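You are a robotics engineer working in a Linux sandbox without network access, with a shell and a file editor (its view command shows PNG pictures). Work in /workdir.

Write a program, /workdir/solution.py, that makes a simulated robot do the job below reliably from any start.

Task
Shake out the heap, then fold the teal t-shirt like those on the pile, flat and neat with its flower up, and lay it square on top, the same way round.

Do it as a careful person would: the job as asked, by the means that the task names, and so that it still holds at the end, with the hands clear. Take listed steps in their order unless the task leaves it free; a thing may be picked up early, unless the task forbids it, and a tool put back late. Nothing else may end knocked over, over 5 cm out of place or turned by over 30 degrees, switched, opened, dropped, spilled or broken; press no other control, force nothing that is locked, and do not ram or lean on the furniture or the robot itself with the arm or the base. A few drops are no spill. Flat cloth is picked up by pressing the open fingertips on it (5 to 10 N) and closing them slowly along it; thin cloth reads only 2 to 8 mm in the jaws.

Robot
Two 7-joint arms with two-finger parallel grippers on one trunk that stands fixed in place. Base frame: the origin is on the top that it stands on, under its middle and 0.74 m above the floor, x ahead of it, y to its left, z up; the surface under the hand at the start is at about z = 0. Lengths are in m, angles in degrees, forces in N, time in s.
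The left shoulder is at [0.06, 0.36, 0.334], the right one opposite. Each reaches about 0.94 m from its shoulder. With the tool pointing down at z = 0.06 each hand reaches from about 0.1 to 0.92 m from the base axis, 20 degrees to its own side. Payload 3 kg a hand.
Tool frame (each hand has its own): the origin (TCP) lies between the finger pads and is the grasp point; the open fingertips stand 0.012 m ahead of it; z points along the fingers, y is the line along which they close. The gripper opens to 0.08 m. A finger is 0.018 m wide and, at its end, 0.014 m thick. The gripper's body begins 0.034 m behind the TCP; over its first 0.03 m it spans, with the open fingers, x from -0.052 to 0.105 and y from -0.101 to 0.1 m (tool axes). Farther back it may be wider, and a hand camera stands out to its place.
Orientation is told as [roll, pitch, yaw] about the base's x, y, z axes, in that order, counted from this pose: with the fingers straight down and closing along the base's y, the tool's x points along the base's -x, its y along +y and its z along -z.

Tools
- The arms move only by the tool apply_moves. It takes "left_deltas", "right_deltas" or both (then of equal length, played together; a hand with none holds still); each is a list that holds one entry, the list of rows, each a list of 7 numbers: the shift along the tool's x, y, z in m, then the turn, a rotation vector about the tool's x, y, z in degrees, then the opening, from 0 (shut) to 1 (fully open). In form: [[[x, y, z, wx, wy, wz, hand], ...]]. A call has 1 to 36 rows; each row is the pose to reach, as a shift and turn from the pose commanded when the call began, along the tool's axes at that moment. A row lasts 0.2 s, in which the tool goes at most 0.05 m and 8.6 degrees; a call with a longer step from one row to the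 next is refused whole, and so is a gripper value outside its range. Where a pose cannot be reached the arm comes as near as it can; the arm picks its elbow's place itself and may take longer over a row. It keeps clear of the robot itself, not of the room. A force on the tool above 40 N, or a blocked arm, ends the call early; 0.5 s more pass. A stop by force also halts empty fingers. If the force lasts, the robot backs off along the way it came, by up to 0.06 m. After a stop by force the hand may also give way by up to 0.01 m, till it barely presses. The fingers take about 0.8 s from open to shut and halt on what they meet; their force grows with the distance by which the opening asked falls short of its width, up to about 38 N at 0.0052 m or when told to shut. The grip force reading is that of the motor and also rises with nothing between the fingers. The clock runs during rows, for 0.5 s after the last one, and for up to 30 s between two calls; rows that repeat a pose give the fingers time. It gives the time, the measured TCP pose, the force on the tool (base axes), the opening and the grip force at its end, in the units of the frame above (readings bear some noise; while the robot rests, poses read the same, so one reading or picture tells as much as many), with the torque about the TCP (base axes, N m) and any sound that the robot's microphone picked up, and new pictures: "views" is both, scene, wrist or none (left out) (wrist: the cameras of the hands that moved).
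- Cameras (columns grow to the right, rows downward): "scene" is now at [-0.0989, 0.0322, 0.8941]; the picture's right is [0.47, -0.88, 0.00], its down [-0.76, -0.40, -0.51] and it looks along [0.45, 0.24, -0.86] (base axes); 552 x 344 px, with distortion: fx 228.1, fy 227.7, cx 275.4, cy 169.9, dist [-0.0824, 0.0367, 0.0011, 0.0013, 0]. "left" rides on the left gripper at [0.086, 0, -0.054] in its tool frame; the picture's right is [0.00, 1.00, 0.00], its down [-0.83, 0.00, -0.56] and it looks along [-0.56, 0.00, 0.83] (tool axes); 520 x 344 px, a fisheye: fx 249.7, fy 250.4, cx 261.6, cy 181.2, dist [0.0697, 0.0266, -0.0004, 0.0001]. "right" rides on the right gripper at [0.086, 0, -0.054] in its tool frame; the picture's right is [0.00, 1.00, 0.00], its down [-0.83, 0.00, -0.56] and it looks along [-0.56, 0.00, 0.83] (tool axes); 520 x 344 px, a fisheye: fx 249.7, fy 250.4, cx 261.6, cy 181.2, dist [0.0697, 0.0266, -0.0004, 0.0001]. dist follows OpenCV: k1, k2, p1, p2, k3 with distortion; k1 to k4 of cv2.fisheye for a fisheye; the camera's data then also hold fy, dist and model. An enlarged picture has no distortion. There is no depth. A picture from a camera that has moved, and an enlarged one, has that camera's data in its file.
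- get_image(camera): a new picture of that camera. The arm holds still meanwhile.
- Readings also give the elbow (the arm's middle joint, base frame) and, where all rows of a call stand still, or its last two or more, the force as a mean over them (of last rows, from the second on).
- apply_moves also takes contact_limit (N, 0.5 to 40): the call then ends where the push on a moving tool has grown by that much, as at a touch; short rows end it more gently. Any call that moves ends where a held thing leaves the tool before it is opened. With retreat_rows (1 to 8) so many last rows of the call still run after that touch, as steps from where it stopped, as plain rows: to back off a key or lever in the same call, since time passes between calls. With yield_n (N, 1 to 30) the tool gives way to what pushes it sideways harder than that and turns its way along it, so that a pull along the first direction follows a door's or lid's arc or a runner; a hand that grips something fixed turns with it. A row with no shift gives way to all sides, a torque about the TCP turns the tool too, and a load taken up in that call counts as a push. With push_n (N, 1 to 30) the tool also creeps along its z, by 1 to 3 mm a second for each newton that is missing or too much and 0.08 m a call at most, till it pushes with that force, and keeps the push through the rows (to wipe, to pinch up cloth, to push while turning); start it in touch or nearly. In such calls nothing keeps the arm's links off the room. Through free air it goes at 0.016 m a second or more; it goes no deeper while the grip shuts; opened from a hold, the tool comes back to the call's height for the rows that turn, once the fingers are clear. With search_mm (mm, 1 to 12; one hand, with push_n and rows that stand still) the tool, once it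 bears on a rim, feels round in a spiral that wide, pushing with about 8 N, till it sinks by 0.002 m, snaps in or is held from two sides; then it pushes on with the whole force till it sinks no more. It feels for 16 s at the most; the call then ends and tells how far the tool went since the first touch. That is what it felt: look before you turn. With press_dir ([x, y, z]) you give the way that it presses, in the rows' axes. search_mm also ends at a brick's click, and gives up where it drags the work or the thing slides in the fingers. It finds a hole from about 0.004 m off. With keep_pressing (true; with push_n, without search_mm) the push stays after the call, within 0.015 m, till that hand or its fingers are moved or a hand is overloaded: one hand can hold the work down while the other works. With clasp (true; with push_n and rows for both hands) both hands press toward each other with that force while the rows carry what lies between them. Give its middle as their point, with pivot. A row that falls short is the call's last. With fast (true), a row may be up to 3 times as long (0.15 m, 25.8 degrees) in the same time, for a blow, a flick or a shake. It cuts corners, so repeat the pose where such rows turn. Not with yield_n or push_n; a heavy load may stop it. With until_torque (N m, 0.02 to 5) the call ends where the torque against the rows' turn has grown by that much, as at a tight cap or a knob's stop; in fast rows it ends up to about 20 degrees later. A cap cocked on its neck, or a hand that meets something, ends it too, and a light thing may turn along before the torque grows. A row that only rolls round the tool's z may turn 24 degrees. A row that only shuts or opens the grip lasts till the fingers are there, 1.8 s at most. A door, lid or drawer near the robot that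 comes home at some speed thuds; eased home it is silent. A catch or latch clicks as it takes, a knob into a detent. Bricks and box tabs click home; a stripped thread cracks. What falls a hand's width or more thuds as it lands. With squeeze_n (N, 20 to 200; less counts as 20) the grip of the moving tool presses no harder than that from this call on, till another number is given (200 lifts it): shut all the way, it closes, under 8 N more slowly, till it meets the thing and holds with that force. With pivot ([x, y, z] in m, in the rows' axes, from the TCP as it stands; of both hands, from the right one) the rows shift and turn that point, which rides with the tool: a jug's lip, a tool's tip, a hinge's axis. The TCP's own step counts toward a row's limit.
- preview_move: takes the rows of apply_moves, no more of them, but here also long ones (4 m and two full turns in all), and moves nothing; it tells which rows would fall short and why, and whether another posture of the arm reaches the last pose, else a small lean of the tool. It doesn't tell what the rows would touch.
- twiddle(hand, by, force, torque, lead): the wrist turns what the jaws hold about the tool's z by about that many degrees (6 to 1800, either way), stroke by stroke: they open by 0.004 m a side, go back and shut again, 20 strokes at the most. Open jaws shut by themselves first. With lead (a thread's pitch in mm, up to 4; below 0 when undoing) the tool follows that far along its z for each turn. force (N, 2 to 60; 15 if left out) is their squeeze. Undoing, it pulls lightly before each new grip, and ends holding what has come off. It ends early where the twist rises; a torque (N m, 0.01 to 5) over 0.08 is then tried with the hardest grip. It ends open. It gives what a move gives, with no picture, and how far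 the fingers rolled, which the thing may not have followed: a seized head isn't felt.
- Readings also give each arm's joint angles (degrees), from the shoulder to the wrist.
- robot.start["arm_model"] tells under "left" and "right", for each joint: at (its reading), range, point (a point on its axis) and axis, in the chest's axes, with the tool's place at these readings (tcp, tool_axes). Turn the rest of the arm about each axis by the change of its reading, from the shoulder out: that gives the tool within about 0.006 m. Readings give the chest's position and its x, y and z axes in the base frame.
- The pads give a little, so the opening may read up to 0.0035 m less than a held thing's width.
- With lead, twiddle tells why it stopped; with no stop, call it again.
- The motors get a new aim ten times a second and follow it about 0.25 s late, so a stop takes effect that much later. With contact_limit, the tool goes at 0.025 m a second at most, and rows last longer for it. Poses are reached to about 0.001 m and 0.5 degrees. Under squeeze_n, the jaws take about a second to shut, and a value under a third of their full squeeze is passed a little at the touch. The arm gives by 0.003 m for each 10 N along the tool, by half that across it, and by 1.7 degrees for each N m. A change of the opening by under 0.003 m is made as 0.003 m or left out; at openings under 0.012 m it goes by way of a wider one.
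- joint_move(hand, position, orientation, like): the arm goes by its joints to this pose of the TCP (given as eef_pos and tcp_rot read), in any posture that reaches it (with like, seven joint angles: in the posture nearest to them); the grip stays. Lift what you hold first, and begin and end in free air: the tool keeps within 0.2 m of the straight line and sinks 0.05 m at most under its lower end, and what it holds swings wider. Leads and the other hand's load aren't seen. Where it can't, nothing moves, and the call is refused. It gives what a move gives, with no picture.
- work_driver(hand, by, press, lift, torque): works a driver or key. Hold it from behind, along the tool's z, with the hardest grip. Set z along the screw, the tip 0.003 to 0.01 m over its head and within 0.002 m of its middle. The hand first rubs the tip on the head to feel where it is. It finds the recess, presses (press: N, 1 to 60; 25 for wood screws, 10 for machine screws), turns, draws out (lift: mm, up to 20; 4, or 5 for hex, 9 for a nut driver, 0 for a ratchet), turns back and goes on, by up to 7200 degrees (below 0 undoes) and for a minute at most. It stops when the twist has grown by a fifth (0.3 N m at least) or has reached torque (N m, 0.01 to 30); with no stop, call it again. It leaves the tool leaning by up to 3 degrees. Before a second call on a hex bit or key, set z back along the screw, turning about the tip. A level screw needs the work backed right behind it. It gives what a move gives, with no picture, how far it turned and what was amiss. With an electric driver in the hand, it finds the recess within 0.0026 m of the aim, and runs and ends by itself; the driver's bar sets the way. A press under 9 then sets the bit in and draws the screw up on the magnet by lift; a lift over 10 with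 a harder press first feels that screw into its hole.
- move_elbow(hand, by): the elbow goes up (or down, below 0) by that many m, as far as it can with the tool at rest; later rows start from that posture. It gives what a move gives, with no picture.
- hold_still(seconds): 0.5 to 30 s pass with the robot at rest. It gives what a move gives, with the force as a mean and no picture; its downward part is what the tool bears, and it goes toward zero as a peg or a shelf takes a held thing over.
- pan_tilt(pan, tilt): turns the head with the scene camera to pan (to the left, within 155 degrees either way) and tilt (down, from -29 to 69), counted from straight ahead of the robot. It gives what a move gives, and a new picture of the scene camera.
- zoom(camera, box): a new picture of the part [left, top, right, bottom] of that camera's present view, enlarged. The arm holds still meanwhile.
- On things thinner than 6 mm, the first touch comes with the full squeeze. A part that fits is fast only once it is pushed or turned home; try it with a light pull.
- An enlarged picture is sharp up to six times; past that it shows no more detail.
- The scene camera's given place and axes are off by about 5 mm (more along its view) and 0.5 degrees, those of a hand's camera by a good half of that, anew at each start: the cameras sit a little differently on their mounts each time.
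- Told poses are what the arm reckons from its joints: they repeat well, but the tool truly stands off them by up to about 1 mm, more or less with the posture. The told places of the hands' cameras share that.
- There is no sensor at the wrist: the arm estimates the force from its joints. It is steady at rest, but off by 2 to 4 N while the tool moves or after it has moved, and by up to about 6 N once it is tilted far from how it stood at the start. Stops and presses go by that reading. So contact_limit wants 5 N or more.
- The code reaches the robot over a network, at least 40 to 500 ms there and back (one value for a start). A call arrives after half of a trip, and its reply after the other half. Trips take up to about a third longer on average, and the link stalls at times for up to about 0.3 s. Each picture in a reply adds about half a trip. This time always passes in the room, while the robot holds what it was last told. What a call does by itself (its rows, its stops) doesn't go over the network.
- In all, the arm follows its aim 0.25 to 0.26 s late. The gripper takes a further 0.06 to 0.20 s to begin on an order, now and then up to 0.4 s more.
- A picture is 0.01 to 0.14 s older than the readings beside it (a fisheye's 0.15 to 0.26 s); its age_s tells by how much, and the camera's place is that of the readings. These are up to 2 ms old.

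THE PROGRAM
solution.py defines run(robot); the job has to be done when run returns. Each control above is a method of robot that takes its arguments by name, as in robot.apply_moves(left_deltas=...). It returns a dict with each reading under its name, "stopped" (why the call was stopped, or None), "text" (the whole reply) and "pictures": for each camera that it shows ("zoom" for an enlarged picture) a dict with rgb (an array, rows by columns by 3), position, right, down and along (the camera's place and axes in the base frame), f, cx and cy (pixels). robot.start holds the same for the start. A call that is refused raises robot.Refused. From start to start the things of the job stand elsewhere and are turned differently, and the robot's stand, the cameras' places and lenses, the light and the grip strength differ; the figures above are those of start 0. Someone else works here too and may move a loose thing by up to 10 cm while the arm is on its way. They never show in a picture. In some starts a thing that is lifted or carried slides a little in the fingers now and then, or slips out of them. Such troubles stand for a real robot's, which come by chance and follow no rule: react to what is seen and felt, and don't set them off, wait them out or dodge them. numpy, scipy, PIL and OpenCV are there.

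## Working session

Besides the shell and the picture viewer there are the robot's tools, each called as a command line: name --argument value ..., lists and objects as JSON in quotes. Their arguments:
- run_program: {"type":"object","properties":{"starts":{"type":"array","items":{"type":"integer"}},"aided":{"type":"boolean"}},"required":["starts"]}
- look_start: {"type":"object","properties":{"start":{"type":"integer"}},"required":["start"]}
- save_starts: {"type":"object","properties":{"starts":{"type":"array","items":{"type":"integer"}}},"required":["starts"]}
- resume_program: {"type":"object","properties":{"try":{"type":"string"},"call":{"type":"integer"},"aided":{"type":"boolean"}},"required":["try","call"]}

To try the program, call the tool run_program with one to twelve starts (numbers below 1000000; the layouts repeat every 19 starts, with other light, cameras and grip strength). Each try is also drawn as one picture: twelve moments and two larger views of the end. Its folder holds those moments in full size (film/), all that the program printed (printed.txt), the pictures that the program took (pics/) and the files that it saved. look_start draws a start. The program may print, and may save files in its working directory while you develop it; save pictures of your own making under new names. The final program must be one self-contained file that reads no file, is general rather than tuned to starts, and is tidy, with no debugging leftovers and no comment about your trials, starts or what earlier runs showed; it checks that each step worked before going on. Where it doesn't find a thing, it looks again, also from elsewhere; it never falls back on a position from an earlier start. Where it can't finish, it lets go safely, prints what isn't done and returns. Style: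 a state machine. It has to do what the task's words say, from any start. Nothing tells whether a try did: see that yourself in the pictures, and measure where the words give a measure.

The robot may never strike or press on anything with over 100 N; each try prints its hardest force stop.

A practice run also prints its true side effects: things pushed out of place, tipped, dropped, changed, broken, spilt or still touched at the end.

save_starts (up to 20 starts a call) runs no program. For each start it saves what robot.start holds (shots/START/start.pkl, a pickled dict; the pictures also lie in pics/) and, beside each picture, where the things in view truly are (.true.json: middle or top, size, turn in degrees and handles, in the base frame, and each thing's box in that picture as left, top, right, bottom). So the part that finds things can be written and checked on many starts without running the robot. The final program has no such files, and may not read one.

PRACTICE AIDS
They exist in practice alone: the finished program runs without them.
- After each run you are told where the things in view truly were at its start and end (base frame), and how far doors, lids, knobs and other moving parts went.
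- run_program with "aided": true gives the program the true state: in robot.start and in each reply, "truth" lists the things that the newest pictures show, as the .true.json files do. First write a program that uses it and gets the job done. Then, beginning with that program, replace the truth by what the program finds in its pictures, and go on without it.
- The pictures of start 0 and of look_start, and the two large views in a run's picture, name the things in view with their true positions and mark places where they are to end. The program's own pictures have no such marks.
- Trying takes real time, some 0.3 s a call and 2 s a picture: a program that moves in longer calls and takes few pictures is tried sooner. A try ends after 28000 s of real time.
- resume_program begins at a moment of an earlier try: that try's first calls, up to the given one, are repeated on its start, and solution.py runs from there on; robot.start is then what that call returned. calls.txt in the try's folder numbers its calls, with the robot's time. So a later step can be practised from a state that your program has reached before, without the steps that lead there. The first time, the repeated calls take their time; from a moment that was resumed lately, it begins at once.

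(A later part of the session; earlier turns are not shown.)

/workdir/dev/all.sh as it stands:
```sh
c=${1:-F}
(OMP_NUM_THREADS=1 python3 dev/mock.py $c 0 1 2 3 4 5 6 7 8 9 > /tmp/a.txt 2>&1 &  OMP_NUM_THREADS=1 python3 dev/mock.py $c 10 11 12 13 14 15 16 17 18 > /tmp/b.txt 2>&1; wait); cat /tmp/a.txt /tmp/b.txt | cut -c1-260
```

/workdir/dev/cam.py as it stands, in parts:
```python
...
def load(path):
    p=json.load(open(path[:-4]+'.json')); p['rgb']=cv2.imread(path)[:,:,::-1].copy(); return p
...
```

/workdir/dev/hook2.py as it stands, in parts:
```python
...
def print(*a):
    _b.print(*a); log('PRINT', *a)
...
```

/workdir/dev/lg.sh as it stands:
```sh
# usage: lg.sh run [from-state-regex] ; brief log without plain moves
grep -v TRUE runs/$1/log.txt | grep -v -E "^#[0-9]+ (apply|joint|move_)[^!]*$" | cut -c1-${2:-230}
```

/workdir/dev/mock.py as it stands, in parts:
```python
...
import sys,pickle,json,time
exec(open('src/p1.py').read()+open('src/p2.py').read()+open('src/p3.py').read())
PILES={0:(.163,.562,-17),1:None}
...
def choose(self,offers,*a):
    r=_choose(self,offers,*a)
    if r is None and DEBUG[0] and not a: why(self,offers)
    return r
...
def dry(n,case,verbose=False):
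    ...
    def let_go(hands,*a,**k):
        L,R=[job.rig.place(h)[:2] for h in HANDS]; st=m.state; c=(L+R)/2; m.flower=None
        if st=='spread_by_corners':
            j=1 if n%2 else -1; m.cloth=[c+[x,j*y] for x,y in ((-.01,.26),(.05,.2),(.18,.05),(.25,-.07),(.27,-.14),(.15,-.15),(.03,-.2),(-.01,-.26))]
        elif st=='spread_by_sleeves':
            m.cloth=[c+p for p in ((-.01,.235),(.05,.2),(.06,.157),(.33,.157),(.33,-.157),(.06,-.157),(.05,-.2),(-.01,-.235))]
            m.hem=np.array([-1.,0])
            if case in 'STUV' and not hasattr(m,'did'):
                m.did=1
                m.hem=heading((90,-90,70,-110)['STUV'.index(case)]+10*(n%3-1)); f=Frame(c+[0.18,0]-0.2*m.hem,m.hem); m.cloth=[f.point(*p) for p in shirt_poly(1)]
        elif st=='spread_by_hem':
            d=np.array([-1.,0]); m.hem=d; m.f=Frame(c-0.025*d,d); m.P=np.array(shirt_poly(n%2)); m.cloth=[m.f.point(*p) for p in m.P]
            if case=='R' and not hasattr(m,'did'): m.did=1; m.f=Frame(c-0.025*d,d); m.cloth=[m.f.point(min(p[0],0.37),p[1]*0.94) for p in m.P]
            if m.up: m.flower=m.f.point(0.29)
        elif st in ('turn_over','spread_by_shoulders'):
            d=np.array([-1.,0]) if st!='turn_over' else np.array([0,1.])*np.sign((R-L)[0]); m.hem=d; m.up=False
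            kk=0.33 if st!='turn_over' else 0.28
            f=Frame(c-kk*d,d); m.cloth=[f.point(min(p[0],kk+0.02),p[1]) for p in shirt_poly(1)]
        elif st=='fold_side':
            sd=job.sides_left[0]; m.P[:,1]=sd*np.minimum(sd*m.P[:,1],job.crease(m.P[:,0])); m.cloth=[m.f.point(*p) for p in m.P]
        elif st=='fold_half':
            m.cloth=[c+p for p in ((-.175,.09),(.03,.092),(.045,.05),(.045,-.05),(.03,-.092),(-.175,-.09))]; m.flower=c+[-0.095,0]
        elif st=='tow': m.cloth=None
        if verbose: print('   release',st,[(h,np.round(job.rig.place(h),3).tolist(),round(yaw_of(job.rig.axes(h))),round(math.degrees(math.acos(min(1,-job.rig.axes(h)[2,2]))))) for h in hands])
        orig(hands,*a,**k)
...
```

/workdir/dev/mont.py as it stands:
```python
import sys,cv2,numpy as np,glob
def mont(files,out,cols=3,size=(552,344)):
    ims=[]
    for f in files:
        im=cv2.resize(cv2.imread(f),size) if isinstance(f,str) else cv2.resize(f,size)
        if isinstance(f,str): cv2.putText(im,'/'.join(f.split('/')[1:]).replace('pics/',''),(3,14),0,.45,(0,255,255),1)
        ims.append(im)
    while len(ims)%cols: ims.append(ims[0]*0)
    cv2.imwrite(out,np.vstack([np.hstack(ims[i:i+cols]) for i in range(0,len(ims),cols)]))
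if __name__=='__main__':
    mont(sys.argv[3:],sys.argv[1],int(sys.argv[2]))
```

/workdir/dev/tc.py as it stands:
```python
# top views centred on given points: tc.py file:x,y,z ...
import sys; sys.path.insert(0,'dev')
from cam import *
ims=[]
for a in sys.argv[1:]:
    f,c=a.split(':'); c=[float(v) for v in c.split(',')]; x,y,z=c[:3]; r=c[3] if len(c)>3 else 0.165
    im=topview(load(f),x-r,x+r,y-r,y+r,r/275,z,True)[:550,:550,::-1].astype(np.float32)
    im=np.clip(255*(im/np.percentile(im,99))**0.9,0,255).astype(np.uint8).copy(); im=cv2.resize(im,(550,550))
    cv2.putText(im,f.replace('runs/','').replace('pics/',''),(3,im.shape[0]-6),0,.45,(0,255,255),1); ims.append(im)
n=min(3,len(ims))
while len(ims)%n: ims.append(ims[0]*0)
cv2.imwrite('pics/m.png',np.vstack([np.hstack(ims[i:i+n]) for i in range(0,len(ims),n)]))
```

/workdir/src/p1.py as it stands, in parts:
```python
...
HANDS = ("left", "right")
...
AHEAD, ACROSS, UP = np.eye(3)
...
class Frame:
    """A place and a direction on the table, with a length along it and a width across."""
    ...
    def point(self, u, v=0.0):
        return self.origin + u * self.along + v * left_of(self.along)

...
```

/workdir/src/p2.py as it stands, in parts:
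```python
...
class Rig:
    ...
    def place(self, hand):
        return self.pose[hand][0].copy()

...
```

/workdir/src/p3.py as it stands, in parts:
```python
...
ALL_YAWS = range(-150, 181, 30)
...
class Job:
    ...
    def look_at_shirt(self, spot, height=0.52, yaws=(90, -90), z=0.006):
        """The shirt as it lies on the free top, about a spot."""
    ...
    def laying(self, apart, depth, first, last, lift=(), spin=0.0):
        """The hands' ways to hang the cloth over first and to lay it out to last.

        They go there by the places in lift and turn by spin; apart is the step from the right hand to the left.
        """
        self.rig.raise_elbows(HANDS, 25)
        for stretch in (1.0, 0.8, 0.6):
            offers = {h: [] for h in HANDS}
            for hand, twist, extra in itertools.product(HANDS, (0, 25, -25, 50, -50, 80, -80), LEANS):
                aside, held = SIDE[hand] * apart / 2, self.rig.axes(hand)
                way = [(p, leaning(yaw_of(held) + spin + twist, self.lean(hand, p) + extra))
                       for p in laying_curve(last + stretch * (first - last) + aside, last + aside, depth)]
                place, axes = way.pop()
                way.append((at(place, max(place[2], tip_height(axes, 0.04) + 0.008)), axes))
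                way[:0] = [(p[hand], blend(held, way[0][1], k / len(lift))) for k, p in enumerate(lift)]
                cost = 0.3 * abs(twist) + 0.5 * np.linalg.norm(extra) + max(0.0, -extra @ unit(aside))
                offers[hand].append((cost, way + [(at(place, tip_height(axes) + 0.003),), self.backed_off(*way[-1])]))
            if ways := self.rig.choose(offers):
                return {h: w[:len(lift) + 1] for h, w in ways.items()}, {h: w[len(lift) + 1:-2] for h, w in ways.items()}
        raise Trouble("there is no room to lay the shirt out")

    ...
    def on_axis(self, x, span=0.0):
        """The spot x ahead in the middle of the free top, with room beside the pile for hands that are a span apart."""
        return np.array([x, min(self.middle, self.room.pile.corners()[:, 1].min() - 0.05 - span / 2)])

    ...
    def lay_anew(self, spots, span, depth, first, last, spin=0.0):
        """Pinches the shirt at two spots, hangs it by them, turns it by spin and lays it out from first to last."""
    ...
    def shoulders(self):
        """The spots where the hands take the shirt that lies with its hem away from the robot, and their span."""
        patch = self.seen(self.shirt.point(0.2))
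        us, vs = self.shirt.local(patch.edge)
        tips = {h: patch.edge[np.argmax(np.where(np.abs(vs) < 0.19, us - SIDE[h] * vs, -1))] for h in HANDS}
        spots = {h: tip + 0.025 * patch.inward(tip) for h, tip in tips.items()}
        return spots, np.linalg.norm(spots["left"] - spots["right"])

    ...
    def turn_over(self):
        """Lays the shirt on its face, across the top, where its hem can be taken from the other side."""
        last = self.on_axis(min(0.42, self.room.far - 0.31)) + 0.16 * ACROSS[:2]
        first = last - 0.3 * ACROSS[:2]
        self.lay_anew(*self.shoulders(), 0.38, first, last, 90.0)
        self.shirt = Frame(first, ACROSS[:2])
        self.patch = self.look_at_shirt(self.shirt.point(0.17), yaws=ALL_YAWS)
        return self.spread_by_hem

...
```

```bash
cd /workdir; python3 - <<'E'
s=open('src/p3.py').read()
old=s[s.index("        last = self.on_axis(min(0.42, self.room.far - 0.31)) + 0.16 * ACROSS[:2]"):s.index("        self.patch = self.look_at_shirt(self.shirt.point(0.17), yaws=ALL_YAWS)")]
new='''        first = self.on_axis(min(0.42, self.room.far - 0.31)) + 0.16 * ACROSS[:2]
        last = first - 0.32 * ACROSS[:2]
        self.lay_anew(*self.shoulders(), 0.38, first, last, -90.0)
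        self.shirt = Frame(first, -ACROSS[:2])
'''
s=s.replace(old,new)
s=s.replace("""            if ways := self.rig.choose(offers):
                return {h: w[:len(lift) + 1]""","""            if ways := self.rig.choose(offers):
                self.stretch = stretch
                return {h: w[:len(lift) + 1]""")
open('src/p3.py','w').write(s)
m=open('dev/mock.py').read()
m=m.replace("""        L,R=[job.rig.place(h)[:2] for h in HANDS]; st=m.state; c=(L+R)/2; m.flower=None
""","""        L,R=[job.rig.place(h)[:2] for h in HANDS]; st=m.state; c=(L+R)/2; m.flower=None
        if st.startswith(('spread','turn')) and job.stretch<1: print('   stretch',n,st,job.stretch)
""")
open('dev/mock.py','w').write(m)
E
sh dev/all.sh F
```

```text
   elbow right spread_by_corners
   elbow right spread_by_hem
0 F turned 4 7 ok t=280 calls=144 middle=0.00 top=0.042 {'arms': (0.025, 'fold_side'), 'wall': (0.02, 'fold_half'), 'q6': (9.0, 'survey'), 'gnd': (0.011, 'fold_half'), 'own': (0.077, 'fold_side')}
   elbow right spread_by_corners
   elbow right spread_by_hem
   elbow right spread_by_hem
1 F turned 4 10 ok t=272 calls=142 middle=0.00 top=0.042 {'arms': (0.026, 'fold_side'), 'wall': (0.024, 'fold_side'), 'q6': (9.0, 'survey'), 'gnd': (0.011, 'fold_half'), 'own': (0.103, 'turn_over')}
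   elbow left spread_by_corners
   elbow right spread_by_corners
2 F turned 4 8 ok t=272 calls=139 middle=0.00 top=0.042 {'arms': (0.026, 'fold_side'), 'wall': (0.01, 'fold_half'), 'q6': (5.685, 'spread_by_hem'), 'gnd': (0.011, 'fold_half'), 'own': (0.049, 'fold_side')}
   elbow right spread_by_corners
   elbow left spread_by_sleeves
   elbow right spread_by_hem
3 F turned 4 9 ok t=279 calls=147 middle=0.00 top=0.042 {'arms': (0.023, 'fold_side'), 'wall': (0.011, 'fold_half'), 'q6': (6.384, 'spread_by_hem'), 'gnd': (0.011, 'fold_half'), 'own': (0.064, 'turn_over')}
   elbow left spread_by_corners
   elbow right spread_by_sleeves
   elbow right spread_by_hem
4 F TROUBLE in fold_side there is no room to fold the side ['fold_side:1378']
   elbow right spread_by_corners
   elbow right spread_by_hem
5 F turned 4 7 ok t=264 calls=138 middle=0.00 top=0.042 {'arms': (0.028, 'spread_by_hem'), 'wall': (0.022, 'spread_by_hem'), 'q6': (4.325, 'spread_by_hem'), 'gnd': (0.011, 'fold_half'), 'own': (0.107, 'spread_by_corners')}
   elbow right spread_by_hem
6 F turned 4 6 ok t=278 calls=140 middle=-0.15 top=0.042 {'arms': (0.029, 'fold_side'), 'wall': (0.01, 'survey'), 'q6': (6.715, 'fold_side'), 'gnd': (0.006, 'fold_side'), 'own': (0.052, 'tow')}
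   elbow left spread_by_corners
   elbow left spread_by_hem
   elbow right spread_by_hem
7 F turned 4 9 ok t=281 calls=146 middle=-0.19 top=0.042 {'arms': (0.022, 'turn_over'), 'wall': (0.016, 'survey'), 'q6': (6.451, 'fold_side'), 'gnd': (0.015, 'fold_side'), 'own': (0.046, 'tow')}
   elbow left spread_by_corners
   elbow right spread_by_sleeves
   elbow right spread_by_hem
8 F TROUBLE in fold_side there is no room to fold the side ['fold_side:1378']
   elbow left spread_by_hem
9 F turned 4 8 ok t=275 calls=143 middle=-0.14 top=0.042 {'arms': (0.022, 'turn_over'), 'wall': (0.008, 'fold_half'), 'q6': (9.0, 'survey'), 'gnd': (0.009, 'tow'), 'own': (0.043, 'tow')}
   elbow left spread_by_corners
   elbow right spread_by_hem
10 F TROUBLE in turn_over there is no room to lay the shirt out ['turn_over:1349', 'lay_anew:1257', 'laying:1023']
   elbow right spread_by_corners
   elbow right spread_by_hem
11 F turned 4 11 ok t=272 calls=143 middle=0.00 top=0.042 {'arms': (0.023, 'fold_side'), 'wall': (0.011, 'fold_half'), 'q6': (9.0, 'survey'), 'gnd': (0.011, 'fold_half'), 'own': (0.062, 'turn_over')}
   elbow right spread_by_hem
   elbow left turn_over
12 F turned 4 8 ok t=278 calls=143 middle=-0.15 top=0.042 {'arms': (0.025, 'fold_side'), 'wall': (0.02, 'fold_half'), 'q6': (3.582, 'fold_side'), 'gnd': (0.005, 'turn_over'), 'own': (0.026, 'fold_side')}
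   elbow right spread_by_corners
   elbow right spread_by_hem
   elbow right spread_by_hem
13 F turned 4 10 ok t=281 calls=148 middle=0.00 top=0.042 {'arms': (0.026, 'fold_side'), 'wall': (0.017, 'fold_half'), 'q6': (9.0, 'survey'), 'gnd': (0.011, 'fold_half'), 'own': (0.103, 'turn_over')}
   elbow left spread_by_corners
   elbow left spread_by_hem
   elbow right spread_by_hem
14 F turned 4 9 ok t=285 calls=145 middle=-0.16 top=0.042 {'arms': (0.028, 'spread_by_hem'), 'wall': (0.015, 'survey'), 'q6': (8.023, 'spread_by_hem'), 'gnd': (0.005, 'turn_over'), 'own': (0.054, 'turn_over')}
   elbow left spread_by_corners
   elbow right spread_by_corners
   elbow right spread_by_hem
15 F TROUBLE in tow there is no room to bring the packet to the pile ['tow:1473']
16 F TROUBLE in turn_over there is no room to lay the shirt out ['turn_over:1349', 'lay_anew:1257', 'laying:1023']
   elbow right spread_by_corners
   elbow left spread_by_hem
   elbow right spread_by_hem
17 F turned 4 5 ok t=275 calls=143 middle=0.00 top=0.042 {'arms': (0.024, 'spread_by_hem'), 'wall': (0.016, 'survey'), 'q6': (7.554, 'spread_by_hem'), 'gnd': (0.016, 'spread_by_hem'), 'own': (0.046, 'turn_over')}
   elbow left spread_by_corners
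   elbow right spread_by_corners
   elbow right spread_by_hem
18 F turned 4 9 ok t=277 calls=141 middle=0.00 top=0.042 {'arms': (0.025, 'fold_side'), 'wall': (0.02, 'fold_side'), 'q6': (5.209, 'spread_by_hem'), 'gnd': (0.011, 'fold_half'), 'own': (0.063, 'turn_over')}
```

```bash
cd /workdir; (OMP_NUM_THREADS=1 python3 dev/mock.py Fv 4 15 2>&1 | grep -E "why|TROUBLE|release (fold|spread_by_hem)" | cut -c1-420 > /tmp/a.txt &  OMP_NUM_THREADS=1 python3 dev/mock.py Fv 10 16 2>&1 | grep -E "why|TROUBLE|release (spread_by_hem)"| cut -c1-520 > /tmp/b.txt; wait); cat /tmp/a.txt /tmp/b.txt
```

```text
   release spread_by_hem [('left', [0.57, 0.13, 0.033], -6, 37), ('right', [0.57, -0.13, 0.029], -3, 30)]
   release spread_by_hem [('left', [0.57, 0.13, 0.031], -11, 30), ('right', [0.57, -0.13, 0.033], 6, 37)]
   release fold_side [('left', [0.259, 0.017, 0.025], -12, 10), ('right', [0.547, -0.039, 0.025], -12, 20)]
   why unreachable 14
   why right ok 51 / 70 best 0.116 cost 0.0 {'wall': (0.151, 6), 'own': (0.116, 24), 'mast': (0.126, 24), 'gnd': (0.141, 14)} of 25 [0.259 0.225 0.012]
   why unreachable 15
   why left ok 5 / 70 best 0.009 cost 10.0 {'wall': (0.009, 18), 'own': (0.165, 9), 'mast': (0.314, 22), 'gnd': (0.052, 14)} of 25 [0.547 0.151 0.014]
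   why arms [0.454, 0.396, 0.342, 0.294, 0.252, 0.19, 0.132, 0.081, 0.039, 0.022, 0.028, 0.035, 0.026, 0.042, 0.05, 0.028, 0.02, 0.024, 0.031, 0.043, 0.058, 0.079, 0.098, 0.09, 0.08] (np.int64(15), np.int64(24)) [0.53 0.21 0.1 ] [0.25 0.27 0.12]
   why unreachable 49
   why left ok 17 / 70 best 0.08 cost 15.0 {'wall': (0.131, 11), 'own': (0.08, 13), 'mast': (0.133, 21), 'gnd': (0.101, 13)} of 24 [0.259 0.225 0.015]
   why unreachable 21
   why right ok 5 / 70 best 0.01 cost 10.0 {'wall': (0.01, 17), 'own': (0.173, 1), 'mast': (0.278, 5), 'gnd': (0.052, 13)} of 24 [0.547 0.151 0.014]
   why arms [0.454, 0.412, 0.37, 0.329, 0.278, 0.228, 0.181, 0.138, 0.101, 0.075, 0.068, 0.072, 0.085, 0.081, 0.089, 0.07, 0.058, 0.047, 0.041, 0.037, 0.038, 0.034, 0.016, -0.002] (np.int64(17), np.int64(17)) [0.27 0.11 0.13] [ 0.56 -0.05  0.14]
4 F TROUBLE in fold_side there is no room to fold the side ['fold_side:1378']
   release spread_by_hem [('left', [0.57, 0.13, 0.033], -6, 37), ('right', [0.57, -0.13, 0.029], -3, 30)]
   release spread_by_hem [('left', [0.57, 0.13, 0.031], -11, 30), ('right', [0.57, -0.13, 0.033], 6, 37)]
   release fold_side [('left', [0.261, -0.046, 0.025], -180, 20), ('right', [0.547, -0.044, 0.025], -24, 20)]
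   release fold_side [('left', [0.547, 0.035, 0.025], 12, 20), ('right', [0.261, 0.036, 0.025], 12, 10)]
   release fold_half [('left', [0.464, 0.076, 0.036], -106, 27), ('right', [0.464, -0.08, 0.036], -39, 33)]
   why unreachable 300
   why left ok 0 / 330 best -0.007 cost 129.4743893503604 {'wall': (0.02, 39), 'own': (0.02, 21), 'mast': (0.201, 14), 'gnd': (0.008, 27)} of 40 [0.311 0.069 0.02 ]
   why unreachable 330
   why right ok 0 / 330 best -8.972 cost 118.4743893503604 {'wall': (0.085, 10), 'own': (0.174, 0), 'mast': (0.195, 15), 'gnd': (0.057, 12)} of 38 [0.311 0.069 0.02 ]
15 F TROUBLE in tow there is no room to bring the packet to the pile ['tow:1473']
   release spread_by_hem [('left', [0.655, -0.068, 0.025], 0, 27), ('right', [0.655, -0.327, 0.033], 6, 35)]
   why unreachable 119
   why left ok 0 / 119 best -8.962 cost 30.000000000000004 {'wall': (0.038, 9), 'own': (0.2, 2), 'mast': (0.144, 0), 'gnd': (0.04, 0)} of 33 [ 0.43  -0.041  0.33 ]
   why unreachable 30
   why right ok 20 / 119 best 0.041 cost 29.48528137419052 {'wall': (0.148, 7), 'own': (0.041, 25), 'mast': (0.108, 18), 'gnd': (0.058, 30)} of 33 [ 0.43  -0.354  0.33 ]
   why unreachable 119
   why left ok 0 / 119 best -8.961 cost 36.00000000000001 {'wall': (0.039, 8), 'own': (0.2, 2), 'mast': (0.144, 0), 'gnd': (0.04, 0)} of 32 [ 0.43  -0.041  0.33 ]
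   why unreachable 25
   why right ok 24 / 119 best 0.031 cost 38.48528137419052 {'wall': (0.152, 7), 'own': (0.031, 23), 'mast': (0.116, 17), 'gnd': (0.055, 29)} of 32 [ 0.43  -0.354  0.33 ]
   why unreachable 119
   why left ok 0 / 119 best -8.961 cost 36.00000000000001 {'wall': (0.039, 9), 'own': (0.2, 2), 'mast': (0.144, 0), 'gnd': (0.04, 0)} of 30 [ 0.43  -0.041  0.33 ]
   why unreachable 11
   why right ok 29 / 119 best 0.035 cost 38.48528137419052 {'wall': (0.144, 7), 'own': (0.035, 21), 'mast': (0.155, 16), 'gnd': (0.055, 27)} of 30 [ 0.43  -0.354  0.33 ]
10 F TROUBLE in turn_over there is no room to lay the shirt out ['turn_over:1349', 'lay_anew:1257', 'laying:1023']
   release spread_by_hem [('left', [0.655, -0.064, 0.025], 0, 26), ('right', [0.655, -0.323, 0.033], 6, 35)]
   why unreachable 113
   why left ok 0 / 119 best -0.06 cost 36.0 {'wall': (0.037, 18), 'own': (0.249, 2), 'mast': (0.161, 0), 'gnd': (-0.045, 30)} of 33 [ 0.43  -0.038  0.33 ]
   why unreachable 29
   why right ok 25 / 119 best 0.046 cost 13.5 {'wall': (0.15, 7), 'own': (0.046, 24), 'mast': (0.079, 18), 'gnd': (0.07, 30)} of 33 [ 0.43  -0.349  0.33 ]
   why unreachable 113
   why left ok 0 / 119 best -0.06 cost 36.0 {'wall': (0.039, 17), 'own': (0.249, 2), 'mast': (0.161, 0), 'gnd': (-0.045, 29)} of 32 [ 0.43  -0.038  0.33 ]
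   why unreachable 26
   why right ok 26 / 119 best 0.041 cost 38.48528137419023 {'wall': (0.152, 7), 'own': (0.048, 23), 'mast': (0.119, 17), 'gnd': (0.056, 29)} of 32 [ 0.43  -0.349  0.33 ]
   why unreachable 113
   why left ok 0 / 119 best -0.06 cost 36.0 {'wall': (0.039, 10), 'own': (0.249, 2), 'mast': (0.161, 0), 'gnd': (-0.045, 27)} of 30 [ 0.43  -0.038  0.33 ]
   why unreachable 13
   why right ok 31 / 119 best 0.041 cost 38.48528137419023 {'wall': (0.144, 7), 'own': (0.051, 27), 'mast': (0.157, 16), 'gnd': (0.056, 27)} of 30 [ 0.43  -0.349  0.33 ]
16 F TROUBLE in turn_over there is no room to lay the shirt out ['turn_over:1349', 'lay_anew:1257', 'laying:1023']
```

```bash
cd /workdir; sh dev/lg.sh 028_start7 200 | tail -50; for r in 028_start10 028_start14; do echo == $r; sh dev/lg.sh $r 160 | grep -E "STATE|PRINT" | tail -22; done
```

```text
STATE spread_by_sleeves after call 104 wall 2100
PRINT spread_by_sleeves: there is no room to pinch the sleeves
STATE recover after call 104 wall 2100
   as_folded ['Frame([0.111, 0.118] 18deg 0.215x0.177)', [0.172, 0.141], 41.25, 0.035]
   as_folded ['Frame([0.111, 0.118] 18deg 0.215x0.177)', [0.172, 0.141], 41.25, 0.035]
STATE grab after call 108 wall 2112
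   pinch {'right': [[0.459, -0.208, 0.012], 0.0, [0.0, 0.0, -1.0]]}
STATE hang after call 117 wall 2268
STATE take_lowest after call 120 wall 2402
   lowest_tip [0.467, -0.088, 0.392]
STATE pass_over after call 126 wall 2542
STATE take_lowest after call 129 wall 2681
   lowest_tip [0.47, -0.233, 0.355]
STATE spread_by_corners after call 135 wall 2810
   let_go {'left': [[0.29, -0.016, 0.029], 77.606, [-0.288, -0.288, -0.914]], 'right': [[0.29, -0.49, 0.032], -75.632, [-0.418, 0.298, -0.858]]}
STATE examine after call 141 wall 3029
   open_hem [None, None]
STATE spread_by_sleeves after call 147 wall 3042
   pinch {'left': [[0.493, -0.193, 0.012], 0.0, [0.0, 0.0, -1.0]], 'right': [[0.29, -0.476, 0.015], 0.0, [-0.5, 0.0, -0.866]]}
   let_go {'left': [[0.26, -0.016, 0.025], 24.322, [-0.208, 0.0, -0.978]], 'right': [[0.26, -0.414, 0.03], -5.71, [-0.618, 0.266, -0.74]]}
STATE examine after call 155 wall 3190
   open_hem ['Frame([0.518, -0.242] 175deg 0.305x0.313)', 0.09300000220537186]
STATE spread_by_hem after call 158 wall 3197
   pinch {'left': [[0.519, -0.11, 0.012], -8.569, [0.0, 0.0, -1.0]], 'right': [[0.48, -0.37, 0.013], -8.569, [-0.172, 0.026, -0.985]]}
   flower_shows False
STATE lay_face_down after call 165 wall 3334
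   let_go {'left': [[0.665, -0.049, 0.025], -0.214, [0.445, -0.016, -0.896]], 'right': [[0.665, -0.312, 0.033], 5.533, [0.41, 0.394, -0.823]]}
STATE check_flat after call 170 wall 3401
   as_body Frame([0.693, -0.174] -176deg 0.436x0.314) flower 0.0 area 0.138
STATE fold_side after call 173 wall 3408
   pinch {'left': [[0.384, -0.401, 0.014], -18.052, [0.325, -0.106, -0.94]], 'right': [[0.672, -0.322, 0.014], 5.948, [0.34, 0.035, -0.94]]}
   let_go {'left': [[0.364, -0.208, 0.025], -18.052, [0.325, -0.106, -0.94]], 'right': [[0.661, -0.217, 0.025], 5.948, [0.34, 0.035, -0.94]]}
STATE fold_side after call 184 wall 3506
   pinch {'left': [[0.642, -0.032, 0.013], 5.948, [0.173, 0.018, -0.985]], 'right': [[0.343, -0.006, 0.013], 161.948, [0.165, -0.054, -0.985]]}
   let_go {'left': [[0.653, -0.138, 0.025], 5.948, [0.173, 0.018, -0.985]], 'right': [[0.365, -0.217, 0.025], 161.948, [0.165, -0.054, -0.985]]}
#191 joint n=0 t=432.9 w=3580 | l 0.645 -0.121 0.139 F 0.4 -1.7 2.1 w 0.0282 q 40 47 1 78 -11 49 52 !! stopped (left hand): the force on the tool passed its limit at 40 N (the readings are from after 
STATE fold_half after call 196 wall 3592
   pinch {'left': [[0.302, -0.149, 0.016], -99.052, [0.086, -0.014, -0.996]], 'right': [[0.307, -0.299, 0.019], -54.052, [-0.232, 0.449, -0.863]]}
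   let_go {'left': [[0.521, -0.126, 0.04], -99.589, [0.341, -0.014, -0.94]], 'right': [[0.536, -0.275, 0.04], -52.291, [-0.001, 0.449, -0.893]]}
STATE check_packet after call 204 wall 3735
   as_folded ['Frame([0.375, -0.188] -0deg 0.214x0.180)', [0.434, -0.186], 40.31, 0.034]
   as_folded ['Frame([0.11, 0.118] 18deg 0.214x0.178)', [0.172, 0.14], 41.011, 0.035]
   as_folded ['Frame([0.11, 0.118] 18deg 0.214x0.178)', [0.172, 0.14], 41.011, 0.035]
STATE tow after call 210 wall 3750
   pinch {'left': [[0.393, -0.138, 0.02], -90.295, [0.123, 0.499, -0.858]]}
   let_go {'left': [[0.094, 0.175, 0.089], -74.56, [-0.085, 0.743, -0.664]]}
STATE check_stack after call 217 wall 3874
PRINT check_stack: the packet did not keep its shape
DEV STOP
PRINT The shirt lies folded on the pile.
== 028_start10
STATE survey after call 0 wall 0
STATE grab after call 16 wall 45
STATE hang after call 25 wall 106
STATE take_lowest after call 28 wall 202
STATE pass_over after call 34 wall 315
STATE take_lowest after call 37 wall 406
STATE spread_by_corners after call 43 wall 497
STATE examine after call 49 wall 577
STATE spread_by_sleeves after call 55 wall 595
STATE examine after call 65 wall 920
STATE spread_by_hem after call 68 wall 934
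STATE turn_round after call 75 wall 1227
STATE spread_by_hem after call 88 wall 1494
STATE lay_face_down after call 95 wall 1775
STATE check_flat after call 102 wall 1992
STATE spread_by_hem after call 105 wall 2003
STATE spread_by_sleeves after call 105 wall 2003
PRINT spread_by_sleeves: there is no room to pinch the sleeves
PRINT The shirt lies folded on the pile.
== 028_start14
STATE pass_over after call 31 wall 249
STATE take_lowest after call 34 wall 336
STATE spread_by_corners after call 40 wall 384
STATE examine after call 46 wall 481
STATE spread_by_sleeves after call 52 wall 500
STATE examine after call 60 wall 632
STATE spread_by_hem after call 64 wall 640
STATE turn_round after call 71 wall 911
PRINT turn_round: a hand did not get to its place
STATE recover after call 77 wall 1108
STATE hang after call 79 wall 1173
STATE take_lowest after call 82 wall 1280
STATE pass_over after call 94 wall 1530
STATE take_lowest after call 97 wall 1706
STATE spread_by_corners after call 103 wall 1817
STATE examine after call 111 wall 2077
STATE spread_by_sleeves after call 117 wall 2095
STATE examine after call 125 wall 2540
STATE spread_by_hem after call 128 wall 2547
STATE turn_round after call 135 wall 2759
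PRINT turn_round: a hand did not get to its place
PRINT The shirt lies folded on the pile.
```

```bash
cd /workdir; for r in 026_start8 027_start8 029_start8 030_start8 028_start0 028_start2 028_start15 028_start7; do echo == $r; sh dev/lg.sh $r 200 | grep -E "PRINT|STATE (tow|check_stack)" | tail -4; ls runs/$r/pics/*.png | tail -3; done
```

```text
== 026_start8
PRINT check_packet: the packet is not as neat as those on the pile
PRINT The shirt lies folded on the pile.
runs/026_start8/pics/120_right.png
runs/026_start8/pics/128_left.png
runs/026_start8/pics/130_scene.png
== 027_start8
STATE tow after call 6 wall 269
PRINT tow: there is no room to bring a hand home
PRINT The shirt lies folded on the pile.
runs/027_start8/pics/163_right.png
runs/027_start8/pics/165_right.png
runs/027_start8/pics/173_scene.png
== 029_start8
PRINT The shirt lies folded on the pile.
runs/029_start8/pics/143_scene.png
runs/029_start8/pics/144_zoom.png
runs/029_start8/pics/153_left.png
== 030_start8
PRINT The shirt lies folded on the pile.
runs/030_start8/pics/143_scene.png
runs/030_start8/pics/144_zoom.png
runs/030_start8/pics/152_left.png
== 028_start0
PRINT spread_by_sleeves: there is no room to pinch the sleeves
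PRINT The shirt lies folded on the pile.
runs/028_start0/pics/158_zoom.png
runs/028_start0/pics/168_right.png
runs/028_start0/pics/170_scene.png
== 028_start2
STATE tow after call 109 wall 1779
STATE check_stack after call 116 wall 2267
PRINT check_stack: the packet did not keep its shape
PRINT The shirt lies folded on the pile.
runs/028_start2/pics/134_left.png
runs/028_start2/pics/146_left.png
runs/028_start2/pics/148_scene.png
== 028_start15
PRINT lay_face_down: there is no room to lay the shirt out
STATE tow after call 174 wall 3383
PRINT tow: a hand did not get to its place
PRINT The shirt lies folded on the pile.
runs/028_start15/pics/204_right.png
runs/028_start15/pics/207_left.png
runs/028_start15/pics/213_scene.png
== 028_start7
STATE tow after call 210 wall 3750
STATE check_stack after call 217 wall 3874
PRINT check_stack: the packet did not keep its shape
PRINT The shirt lies folded on the pile.
runs/028_start7/pics/246_right.png
runs/028_start7/pics/257_right.png
runs/028_start7/pics/259_scene.png
```

```bash
cd /workdir; python3 dev/tc.py runs/028_start2/pics/146_left.png:0.22,0.54,0.06,0.2 runs/028_start7/pics/257_right.png:0.21,0.15,0.06,0.2 runs/028_start2/pics/134_left.png:0.22,0.54,0.04,0.2; sh dev/lg.sh 028_start2 220 | tail -14; sh dev/lg.sh 028_start15 320 | tail -8
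```

```text
STATE fold_half after call 95 wall 1479
   pinch {'left': [[0.297, 0.058, 0.018], -103.423, [0.142, 0.232, -0.962]], 'right': [[0.304, -0.092, 0.019], -58.423, [-0.318, 0.635, -0.704]]}
   let_go {'left': [[0.536, 0.064, 0.04], -103.423, [0.142, 0.232, -0.962]], 'right': [[0.54, -0.086, 0.04], -56.801, [-0.125, 0.635, -0.763]]}
STATE check_packet after call 103 wall 1763
   as_folded ['Frame([0.382, 0.003] 2deg 0.213x0.188)', [0.443, 0.007], 39.514, 0.037]
   as_folded ['Frame([0.115, 0.507] 7deg 0.224x0.184)', [0.183, 0.517], 42.645, 0.037]
   as_folded ['Frame([0.115, 0.507] 7deg 0.224x0.184)', [0.183, 0.517], 42.645, 0.037]
STATE tow after call 109 wall 1779
   pinch {'left': [[0.397, 0.077, 0.02], 47.133, [-0.252, -0.448, -0.858]]}
   let_go {'left': [[0.114, 0.594, 0.074], 52.102, [-0.212, -0.469, -0.858]]}
STATE check_stack after call 116 wall 2267
PRINT check_stack: the packet did not keep its shape
DEV STOP
PRINT The shirt lies folded on the pile.
   pinch {'left': [[0.31, 0.009, 0.019], 95.673, [0.108, 0.271, -0.957]]}
#175 apply n=9 t=397.9 w=3387 | l 0.308 0.009 0.098 F 3.1 1.2 -2.1 w 0.0499 q -41 -48 107 141 48 48 119 !! left hand out of reach, approached as far as the arm can: row 9 (row 9: the arm would meet the robot's body; short by 0.024 m and 5.0 degrees)
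#176 apply n=1 t=398.9 w=3388 | l 0.308 0.009 0.097 F 1.5 0.2 -1.4 w 0.0499 q -41 -48 107 141 48 48 119 !! left hand out of reach, approached as far as the arm can: row 1 (row 1: the arm would meet the robot's body; short by 0.029 m and 6.0 degrees)
#177 apply n=3 t=399.9 w=3389 | l 0.308 0.009 0.096 F 1.3 -0.3 -0.7 w 0.0499 q -41 -48 107 141 48 48 119 !! left hand out of reach, approached as far as the arm can: row 1 (row 1: the arm would meet the robot's body; short by 0.015 m and 1.0 degrees)
#178 apply n=2 t=400.9 w=3389 | l 0.308 0.009 0.096 F 1.4 -0.2 -0.8 w 0.0499 q -41 -48 107 141 48 48 119 !! left hand out of reach, approached as far as the arm can: row 1 (row 1: the arm would meet the robot's body; short by 0.046 m and 4.0 degrees)
PRINT tow: a hand did not get to its place
DEV STOP
PRINT The shirt lies folded on the pile.
```

View /workdir/pics/m.png

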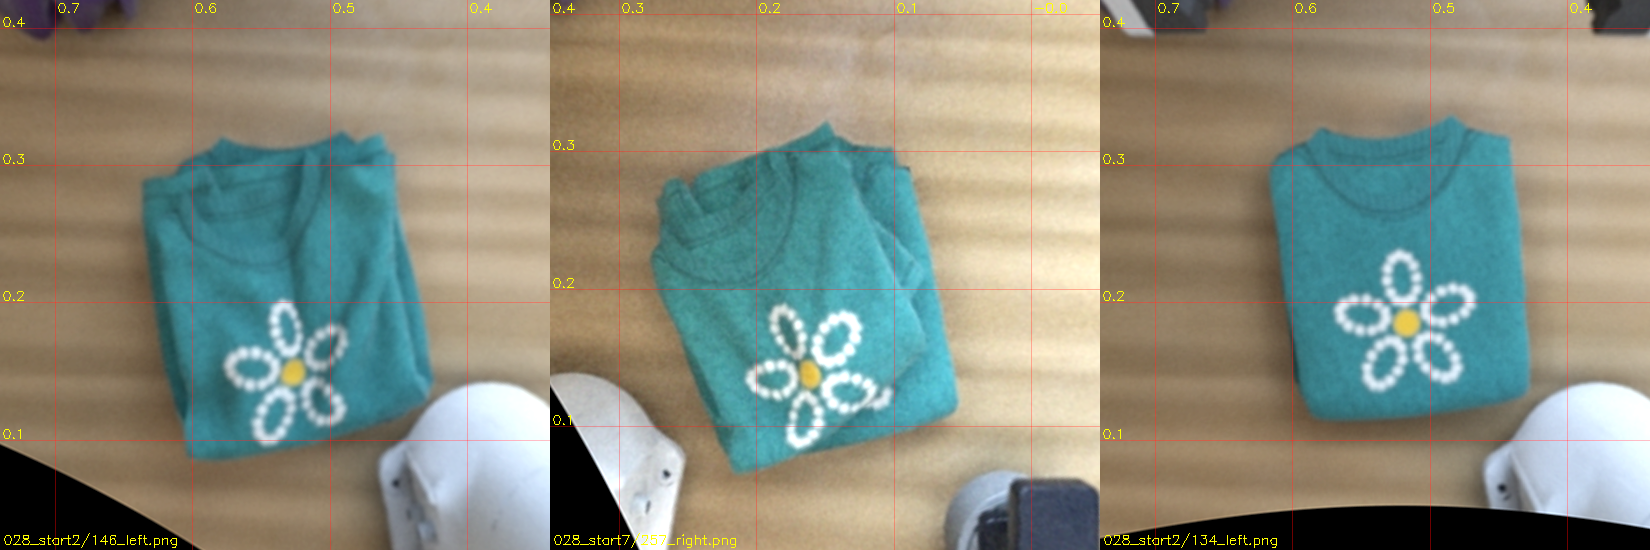

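```bash
cd /workdir; grep TRUE runs/028_start2/log.txt | tail -3 | cut -c1-900; grep TRUE runs/028_start7/log.txt | tail -2 | cut -c1-900; ls runs/028_start2; cat runs/028_start2/*.txt | grep -v -E "^(#|STATE| )" | tail -20 | cut -c1-600; python3 - <<'E'
import json
for t in json.load(open('shots/7/pics/000_scene.true.json'))['things']: print(t)
E
```

```text
#108 TRUE {"corners":[[0.385,0.095,0.016],[0.392,-0.092,0.014],[0.581,-0.09,0.006],[0.59,0.096,0.005]],"top_z":0.04,"own_corners":[[0.591,0.044,0.017],[0.576,-0.027,0.01],[0.503,-0.075,0.015],[0.456,0.048,0.014]],"lies_open":0.27,"neck":[0.583,0.008,0.009]}
#118 TRUE {"corners":[[0.091,0.605,0.057],[0.129,0.427,0.046],[0.326,0.46,0.053],[0.293,0.641,0.042]],"top_z":0.081,"own_corners":[[0.299,0.592,0.058],[0.305,0.519,0.051],[0.238,0.455,0.056],[0.159,0.571,0.055]],"lies_open":0.28,"neck":[0.285,0.555,0.05]}
#120 TRUE {"corners":[[0.091,0.605,0.057],[0.129,0.427,0.046],[0.326,0.46,0.053],[0.293,0.641,0.042]],"top_z":0.081,"own_corners":[[0.299,0.592,0.058],[0.305,0.519,0.051],[0.238,0.455,0.056],[0.159,0.571,0.055]],"lies_open":0.28,"neck":[0.285,0.555,0.05]}
#219 TRUE {"corners":[[0.067,0.216,0.061],[0.159,0.078,0.065],[0.325,0.148,0.05],[0.269,0.283,0.018]],"top_z":0.086,"own_corners":[[0.285,0.261,0.043],[0.291,0.209,0.054],[0.221,0.088,0.044],[0.189,0.177,0.047]],"lies_open":0.25,"neck":[0.262,0.222,0.048]}
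#221 TRUE {"corners":[[0.067,0.216,0.061],[0.159,0.078,0.065],[0.325,0.148,0.05],[0.269,0.283,0.018]],"top_z":0.086,"own_corners":[[0.285,0.261,0.043],[0.291,0.209,0.054],[0.221,0.088,0.044],[0.189,0.177,0.047]],"lies_open":0.25,"neck":[0.262,0.222,0.048]}
calls.txt
film
film.png
log.txt
pics
printed.txt
solution.py
106 222.6 s apply_moves
107 224.4 s apply_moves
108 224.6 s get_image
109 227.1 s apply_moves
110 229.7 s apply_moves
111 231.0 s apply_moves
112 234.0 s apply_moves
113 242.7 s apply_moves
114 243.9 s apply_moves
115 245.1 s apply_moves
116 247.5 s apply_moves
117 249.2 s apply_moves
118 249.4 s get_image
119 251.2 s apply_moves
120 251.3 s get_image
PRINT check_stack: the packet did not keep its shape
DEV STOP
PRINT The shirt lies folded on the pile.
check_stack: the packet did not keep its shape
The shirt lies folded on the pile.
{'name': 'teal t-shirt', 'centre': [0.212, -0.191, 0.032], 'corners': [[0.111, -0.14, 0.004], [0.26, -0.308, 0.008], [0.311, -0.235, 0.002], [0.141, -0.091, 0.004]], 'top_z': 0.111, 'own_corners': [[0.133, -0.195, 0.001], [0.205, -0.186, 0.001], [0.262, -0.289, 0.001], [0.157, -0.114, 0.001]], 'lies_open': 0.2, 'neck': [0.296, -0.213, 0.005], 'box': [206, 172, 254, 239]}
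```

```bash
cd /workdir; ls runs/027_start8/pics/*.png | tail -22 | tr '\n' ' '; grep -E "TRUE|TRACK|pinch|let_go" runs/027_start8/log.txt | cut -c1-400 | tail -16; ls runs/028_start2/pics/*.png | tail -6
```

```text
runs/027_start8/pics/132_left.png runs/027_start8/pics/135_left.png runs/027_start8/pics/142_scene.png runs/027_start8/pics/144_scene.png runs/027_start8/pics/146_scene.png runs/027_start8/pics/148_scene.png runs/027_start8/pics/150_scene.png runs/027_start8/pics/152_scene.png runs/027_start8/pics/154_scene.png runs/027_start8/pics/157_right.png runs/027_start8/pics/159_right.png runs/027_start8/pics/161_right.png runs/027_start8/pics/163_right.png runs/027_start8/pics/165_right.png runs/027_start8/pics/173_scene.png    pinch {'left': [[0.318, 0.096, 0.019], 21.273, [-0.192, -0.219, -0.957]]}
TRACK [[0.318, 0.096, 0.028], [0.319, 0.184, 0.03], [0.355, 0.258, 0.03], [0.399, 0.313, 0.03], [0.429, 0.363, 0.03], [0.439, 0.415, 0.03], [0.42, 0.47, 0.03], [0.364, 0.516, 0.057], [0.283, 0.542, 0.082], [0.196, 0.557, 0.082], [0.142, 0.602, 0.082], [0.087, 0.646, 0.082]]
#11 TRUE {"corners":[[0.287,-0.083,0.012],[0.486,-0.091,0.003],[0.486,0.11,0.012],[0.303,0.095,0.007]],"top_z":0.037,"own_corners":[[0.478,0.028,0.008],[0.48,-0.027,0.013],[0.409,0.011,0.004],[0.419,0.046,0.009]],"lies_open":0.28,"neck":[0.492,0.001,0.006]}
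#13 TRUE {"corners":[[0.238,0.021,0.012],[0.426,-0.046,0.003],[0.483,0.151,0.011],[0.303,0.188,0.01]],"top_z":0.035,"own_corners":[[0.456,0.071,0.009],[0.44,0.018,0.014],[0.384,0.075,0.004],[0.403,0.106,0.01]],"lies_open":0.29,"neck":[0.459,0.044,0.007]}
#15 TRUE {"corners":[[0.226,0.128,0.013],[0.382,0.004,0.003],[0.499,0.172,0.009],[0.341,0.265,0.009]],"top_z":0.035,"own_corners":[[0.447,0.105,0.009],[0.416,0.06,0.014],[0.381,0.132,0.004],[0.409,0.155,0.01]],"lies_open":0.29,"neck":[0.442,0.079,0.007]}
#17 TRUE {"corners":[[0.241,0.22,0.013],[0.359,0.06,0.003],[0.516,0.193,0.009],[0.388,0.322,0.009]],"top_z":0.035,"own_corners":[[0.449,0.14,0.009],[0.407,0.106,0.014],[0.392,0.184,0.004],[0.425,0.199,0.01]],"lies_open":0.29,"neck":[0.437,0.117,0.007]}
#19 TRUE {"corners":[[0.261,0.287,0.013],[0.362,0.115,0.003],[0.533,0.231,0.008],[0.418,0.373,0.009]],"top_z":0.035,"own_corners":[[0.46,0.185,0.01],[0.414,0.155,0.014],[0.408,0.234,0.004],[0.442,0.245,0.01]],"lies_open":0.29,"neck":[0.446,0.163,0.008]}
#21 TRUE {"corners":[[0.274,0.334,0.012],[0.379,0.165,0.003],[0.547,0.287,0.009],[0.428,0.426,0.009]],"top_z":0.035,"own_corners":[[0.476,0.238,0.009],[0.431,0.207,0.014],[0.422,0.286,0.004],[0.456,0.298,0.01]],"lies_open":0.29,"neck":[0.462,0.216,0.008]}
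#23 TRUE {"corners":[[0.272,0.361,0.012],[0.405,0.213,0.003],[0.549,0.363,0.009],[0.407,0.478,0.009]],"top_z":0.034,"own_corners":[[0.487,0.301,0.009],[0.448,0.264,0.014],[0.426,0.339,0.004],[0.458,0.358,0.01]],"lies_open":0.29,"neck":[0.478,0.278,0.008]}
#26 TRUE {"corners":[[0.255,0.372,0.01],[0.427,0.272,0.002],[0.519,0.459,0.011],[0.35,0.521,0.036]],"top_z":0.059,"own_corners":[[0.48,0.38,0.009],[0.454,0.332,0.014],[0.41,0.399,0.004],[0.435,0.426,0.009]],"lies_open":0.29,"neck":[0.477,0.355,0.008]}
#28 TRUE {"corners":[[0.232,0.376,0.018],[0.43,0.346,0.002],[0.442,0.555,0.017],[0.266,0.541,0.062]],"top_z":0.084,"own_corners":[[0.436,0.467,0.009],[0.431,0.412,0.014],[0.366,0.457,0.004],[0.377,0.492,0.01]],"lies_open":0.27,"neck":[0.444,0.442,0.008]}
#30 TRUE {"corners":[[0.179,0.55,0.063],[0.196,0.385,0.012],[0.394,0.408,0.002],[0.34,0.606,0.018]],"top_z":0.084,"own_corners":[[0.366,0.522,0.009],[0.377,0.473,0.015],[0.306,0.494,0.026],[0.308,0.529,0.042]],"lies_open":0.27,"neck":[0.375,0.505,0.009]}
#32 TRUE {"corners":[[0.126,0.594,0.062],[0.135,0.428,0.022],[0.331,0.439,0.013],[0.3,0.636,0.038]],"top_z":0.084,"own_corners":[[0.311,0.547,0.027],[0.32,0.498,0.018],[0.254,0.52,0.046],[0.255,0.562,0.051]],"lies_open":0.26,"neck":[0.32,0.534,0.028]}
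#34 TRUE {"corners":[[0.072,0.639,0.061],[0.076,0.462,0.048],[0.276,0.465,0.032],[0.25,0.674,0.042]],"top_z":0.084,"own_corners":[[0.264,0.583,0.05],[0.271,0.522,0.051],[0.197,0.561,0.046],[0.2,0.602,0.051]],"lies_open":0.28,"neck":[0.271,0.566,0.054]}
   let_go {'left': [[0.087, 0.646, 0.082], 28.985, [-0.175, -0.352, -0.92]]}
#41 TRUE {"corners":[[0.072,0.652,0.06],[0.076,0.462,0.048],[0.276,0.464,0.032],[0.25,0.674,0.042]],"top_z":0.071,"own_corners":[[0.264,0.583,0.05],[0.271,0.522,0.051],[0.197,0.561,0.046],[0.2,0.602,0.051]],"lies_open":0.29,"neck":[0.271,0.566,0.054]}
runs/028_start2/pics/124_left.png
runs/028_start2/pics/124_right.png
runs/028_start2/pics/131_right.png
runs/028_start2/pics/134_left.png
runs/028_start2/pics/146_left.png
runs/028_start2/pics/148_scene.png
```

```bash
cd /workdir; python3 dev/mont.py pics/m2.png 3 runs/027_start8/pics/157_right.png runs/027_start8/pics/159_right.png runs/027_start8/pics/161_right.png runs/027_start8/pics/163_right.png runs/027_start8/pics/165_right.png runs/028_start2/pics/131_right.png; python3 -c "
from PIL import Image; print(Image.open('/workdir/pics/m2.png').size)"
```

```text
(1656, 688)
```

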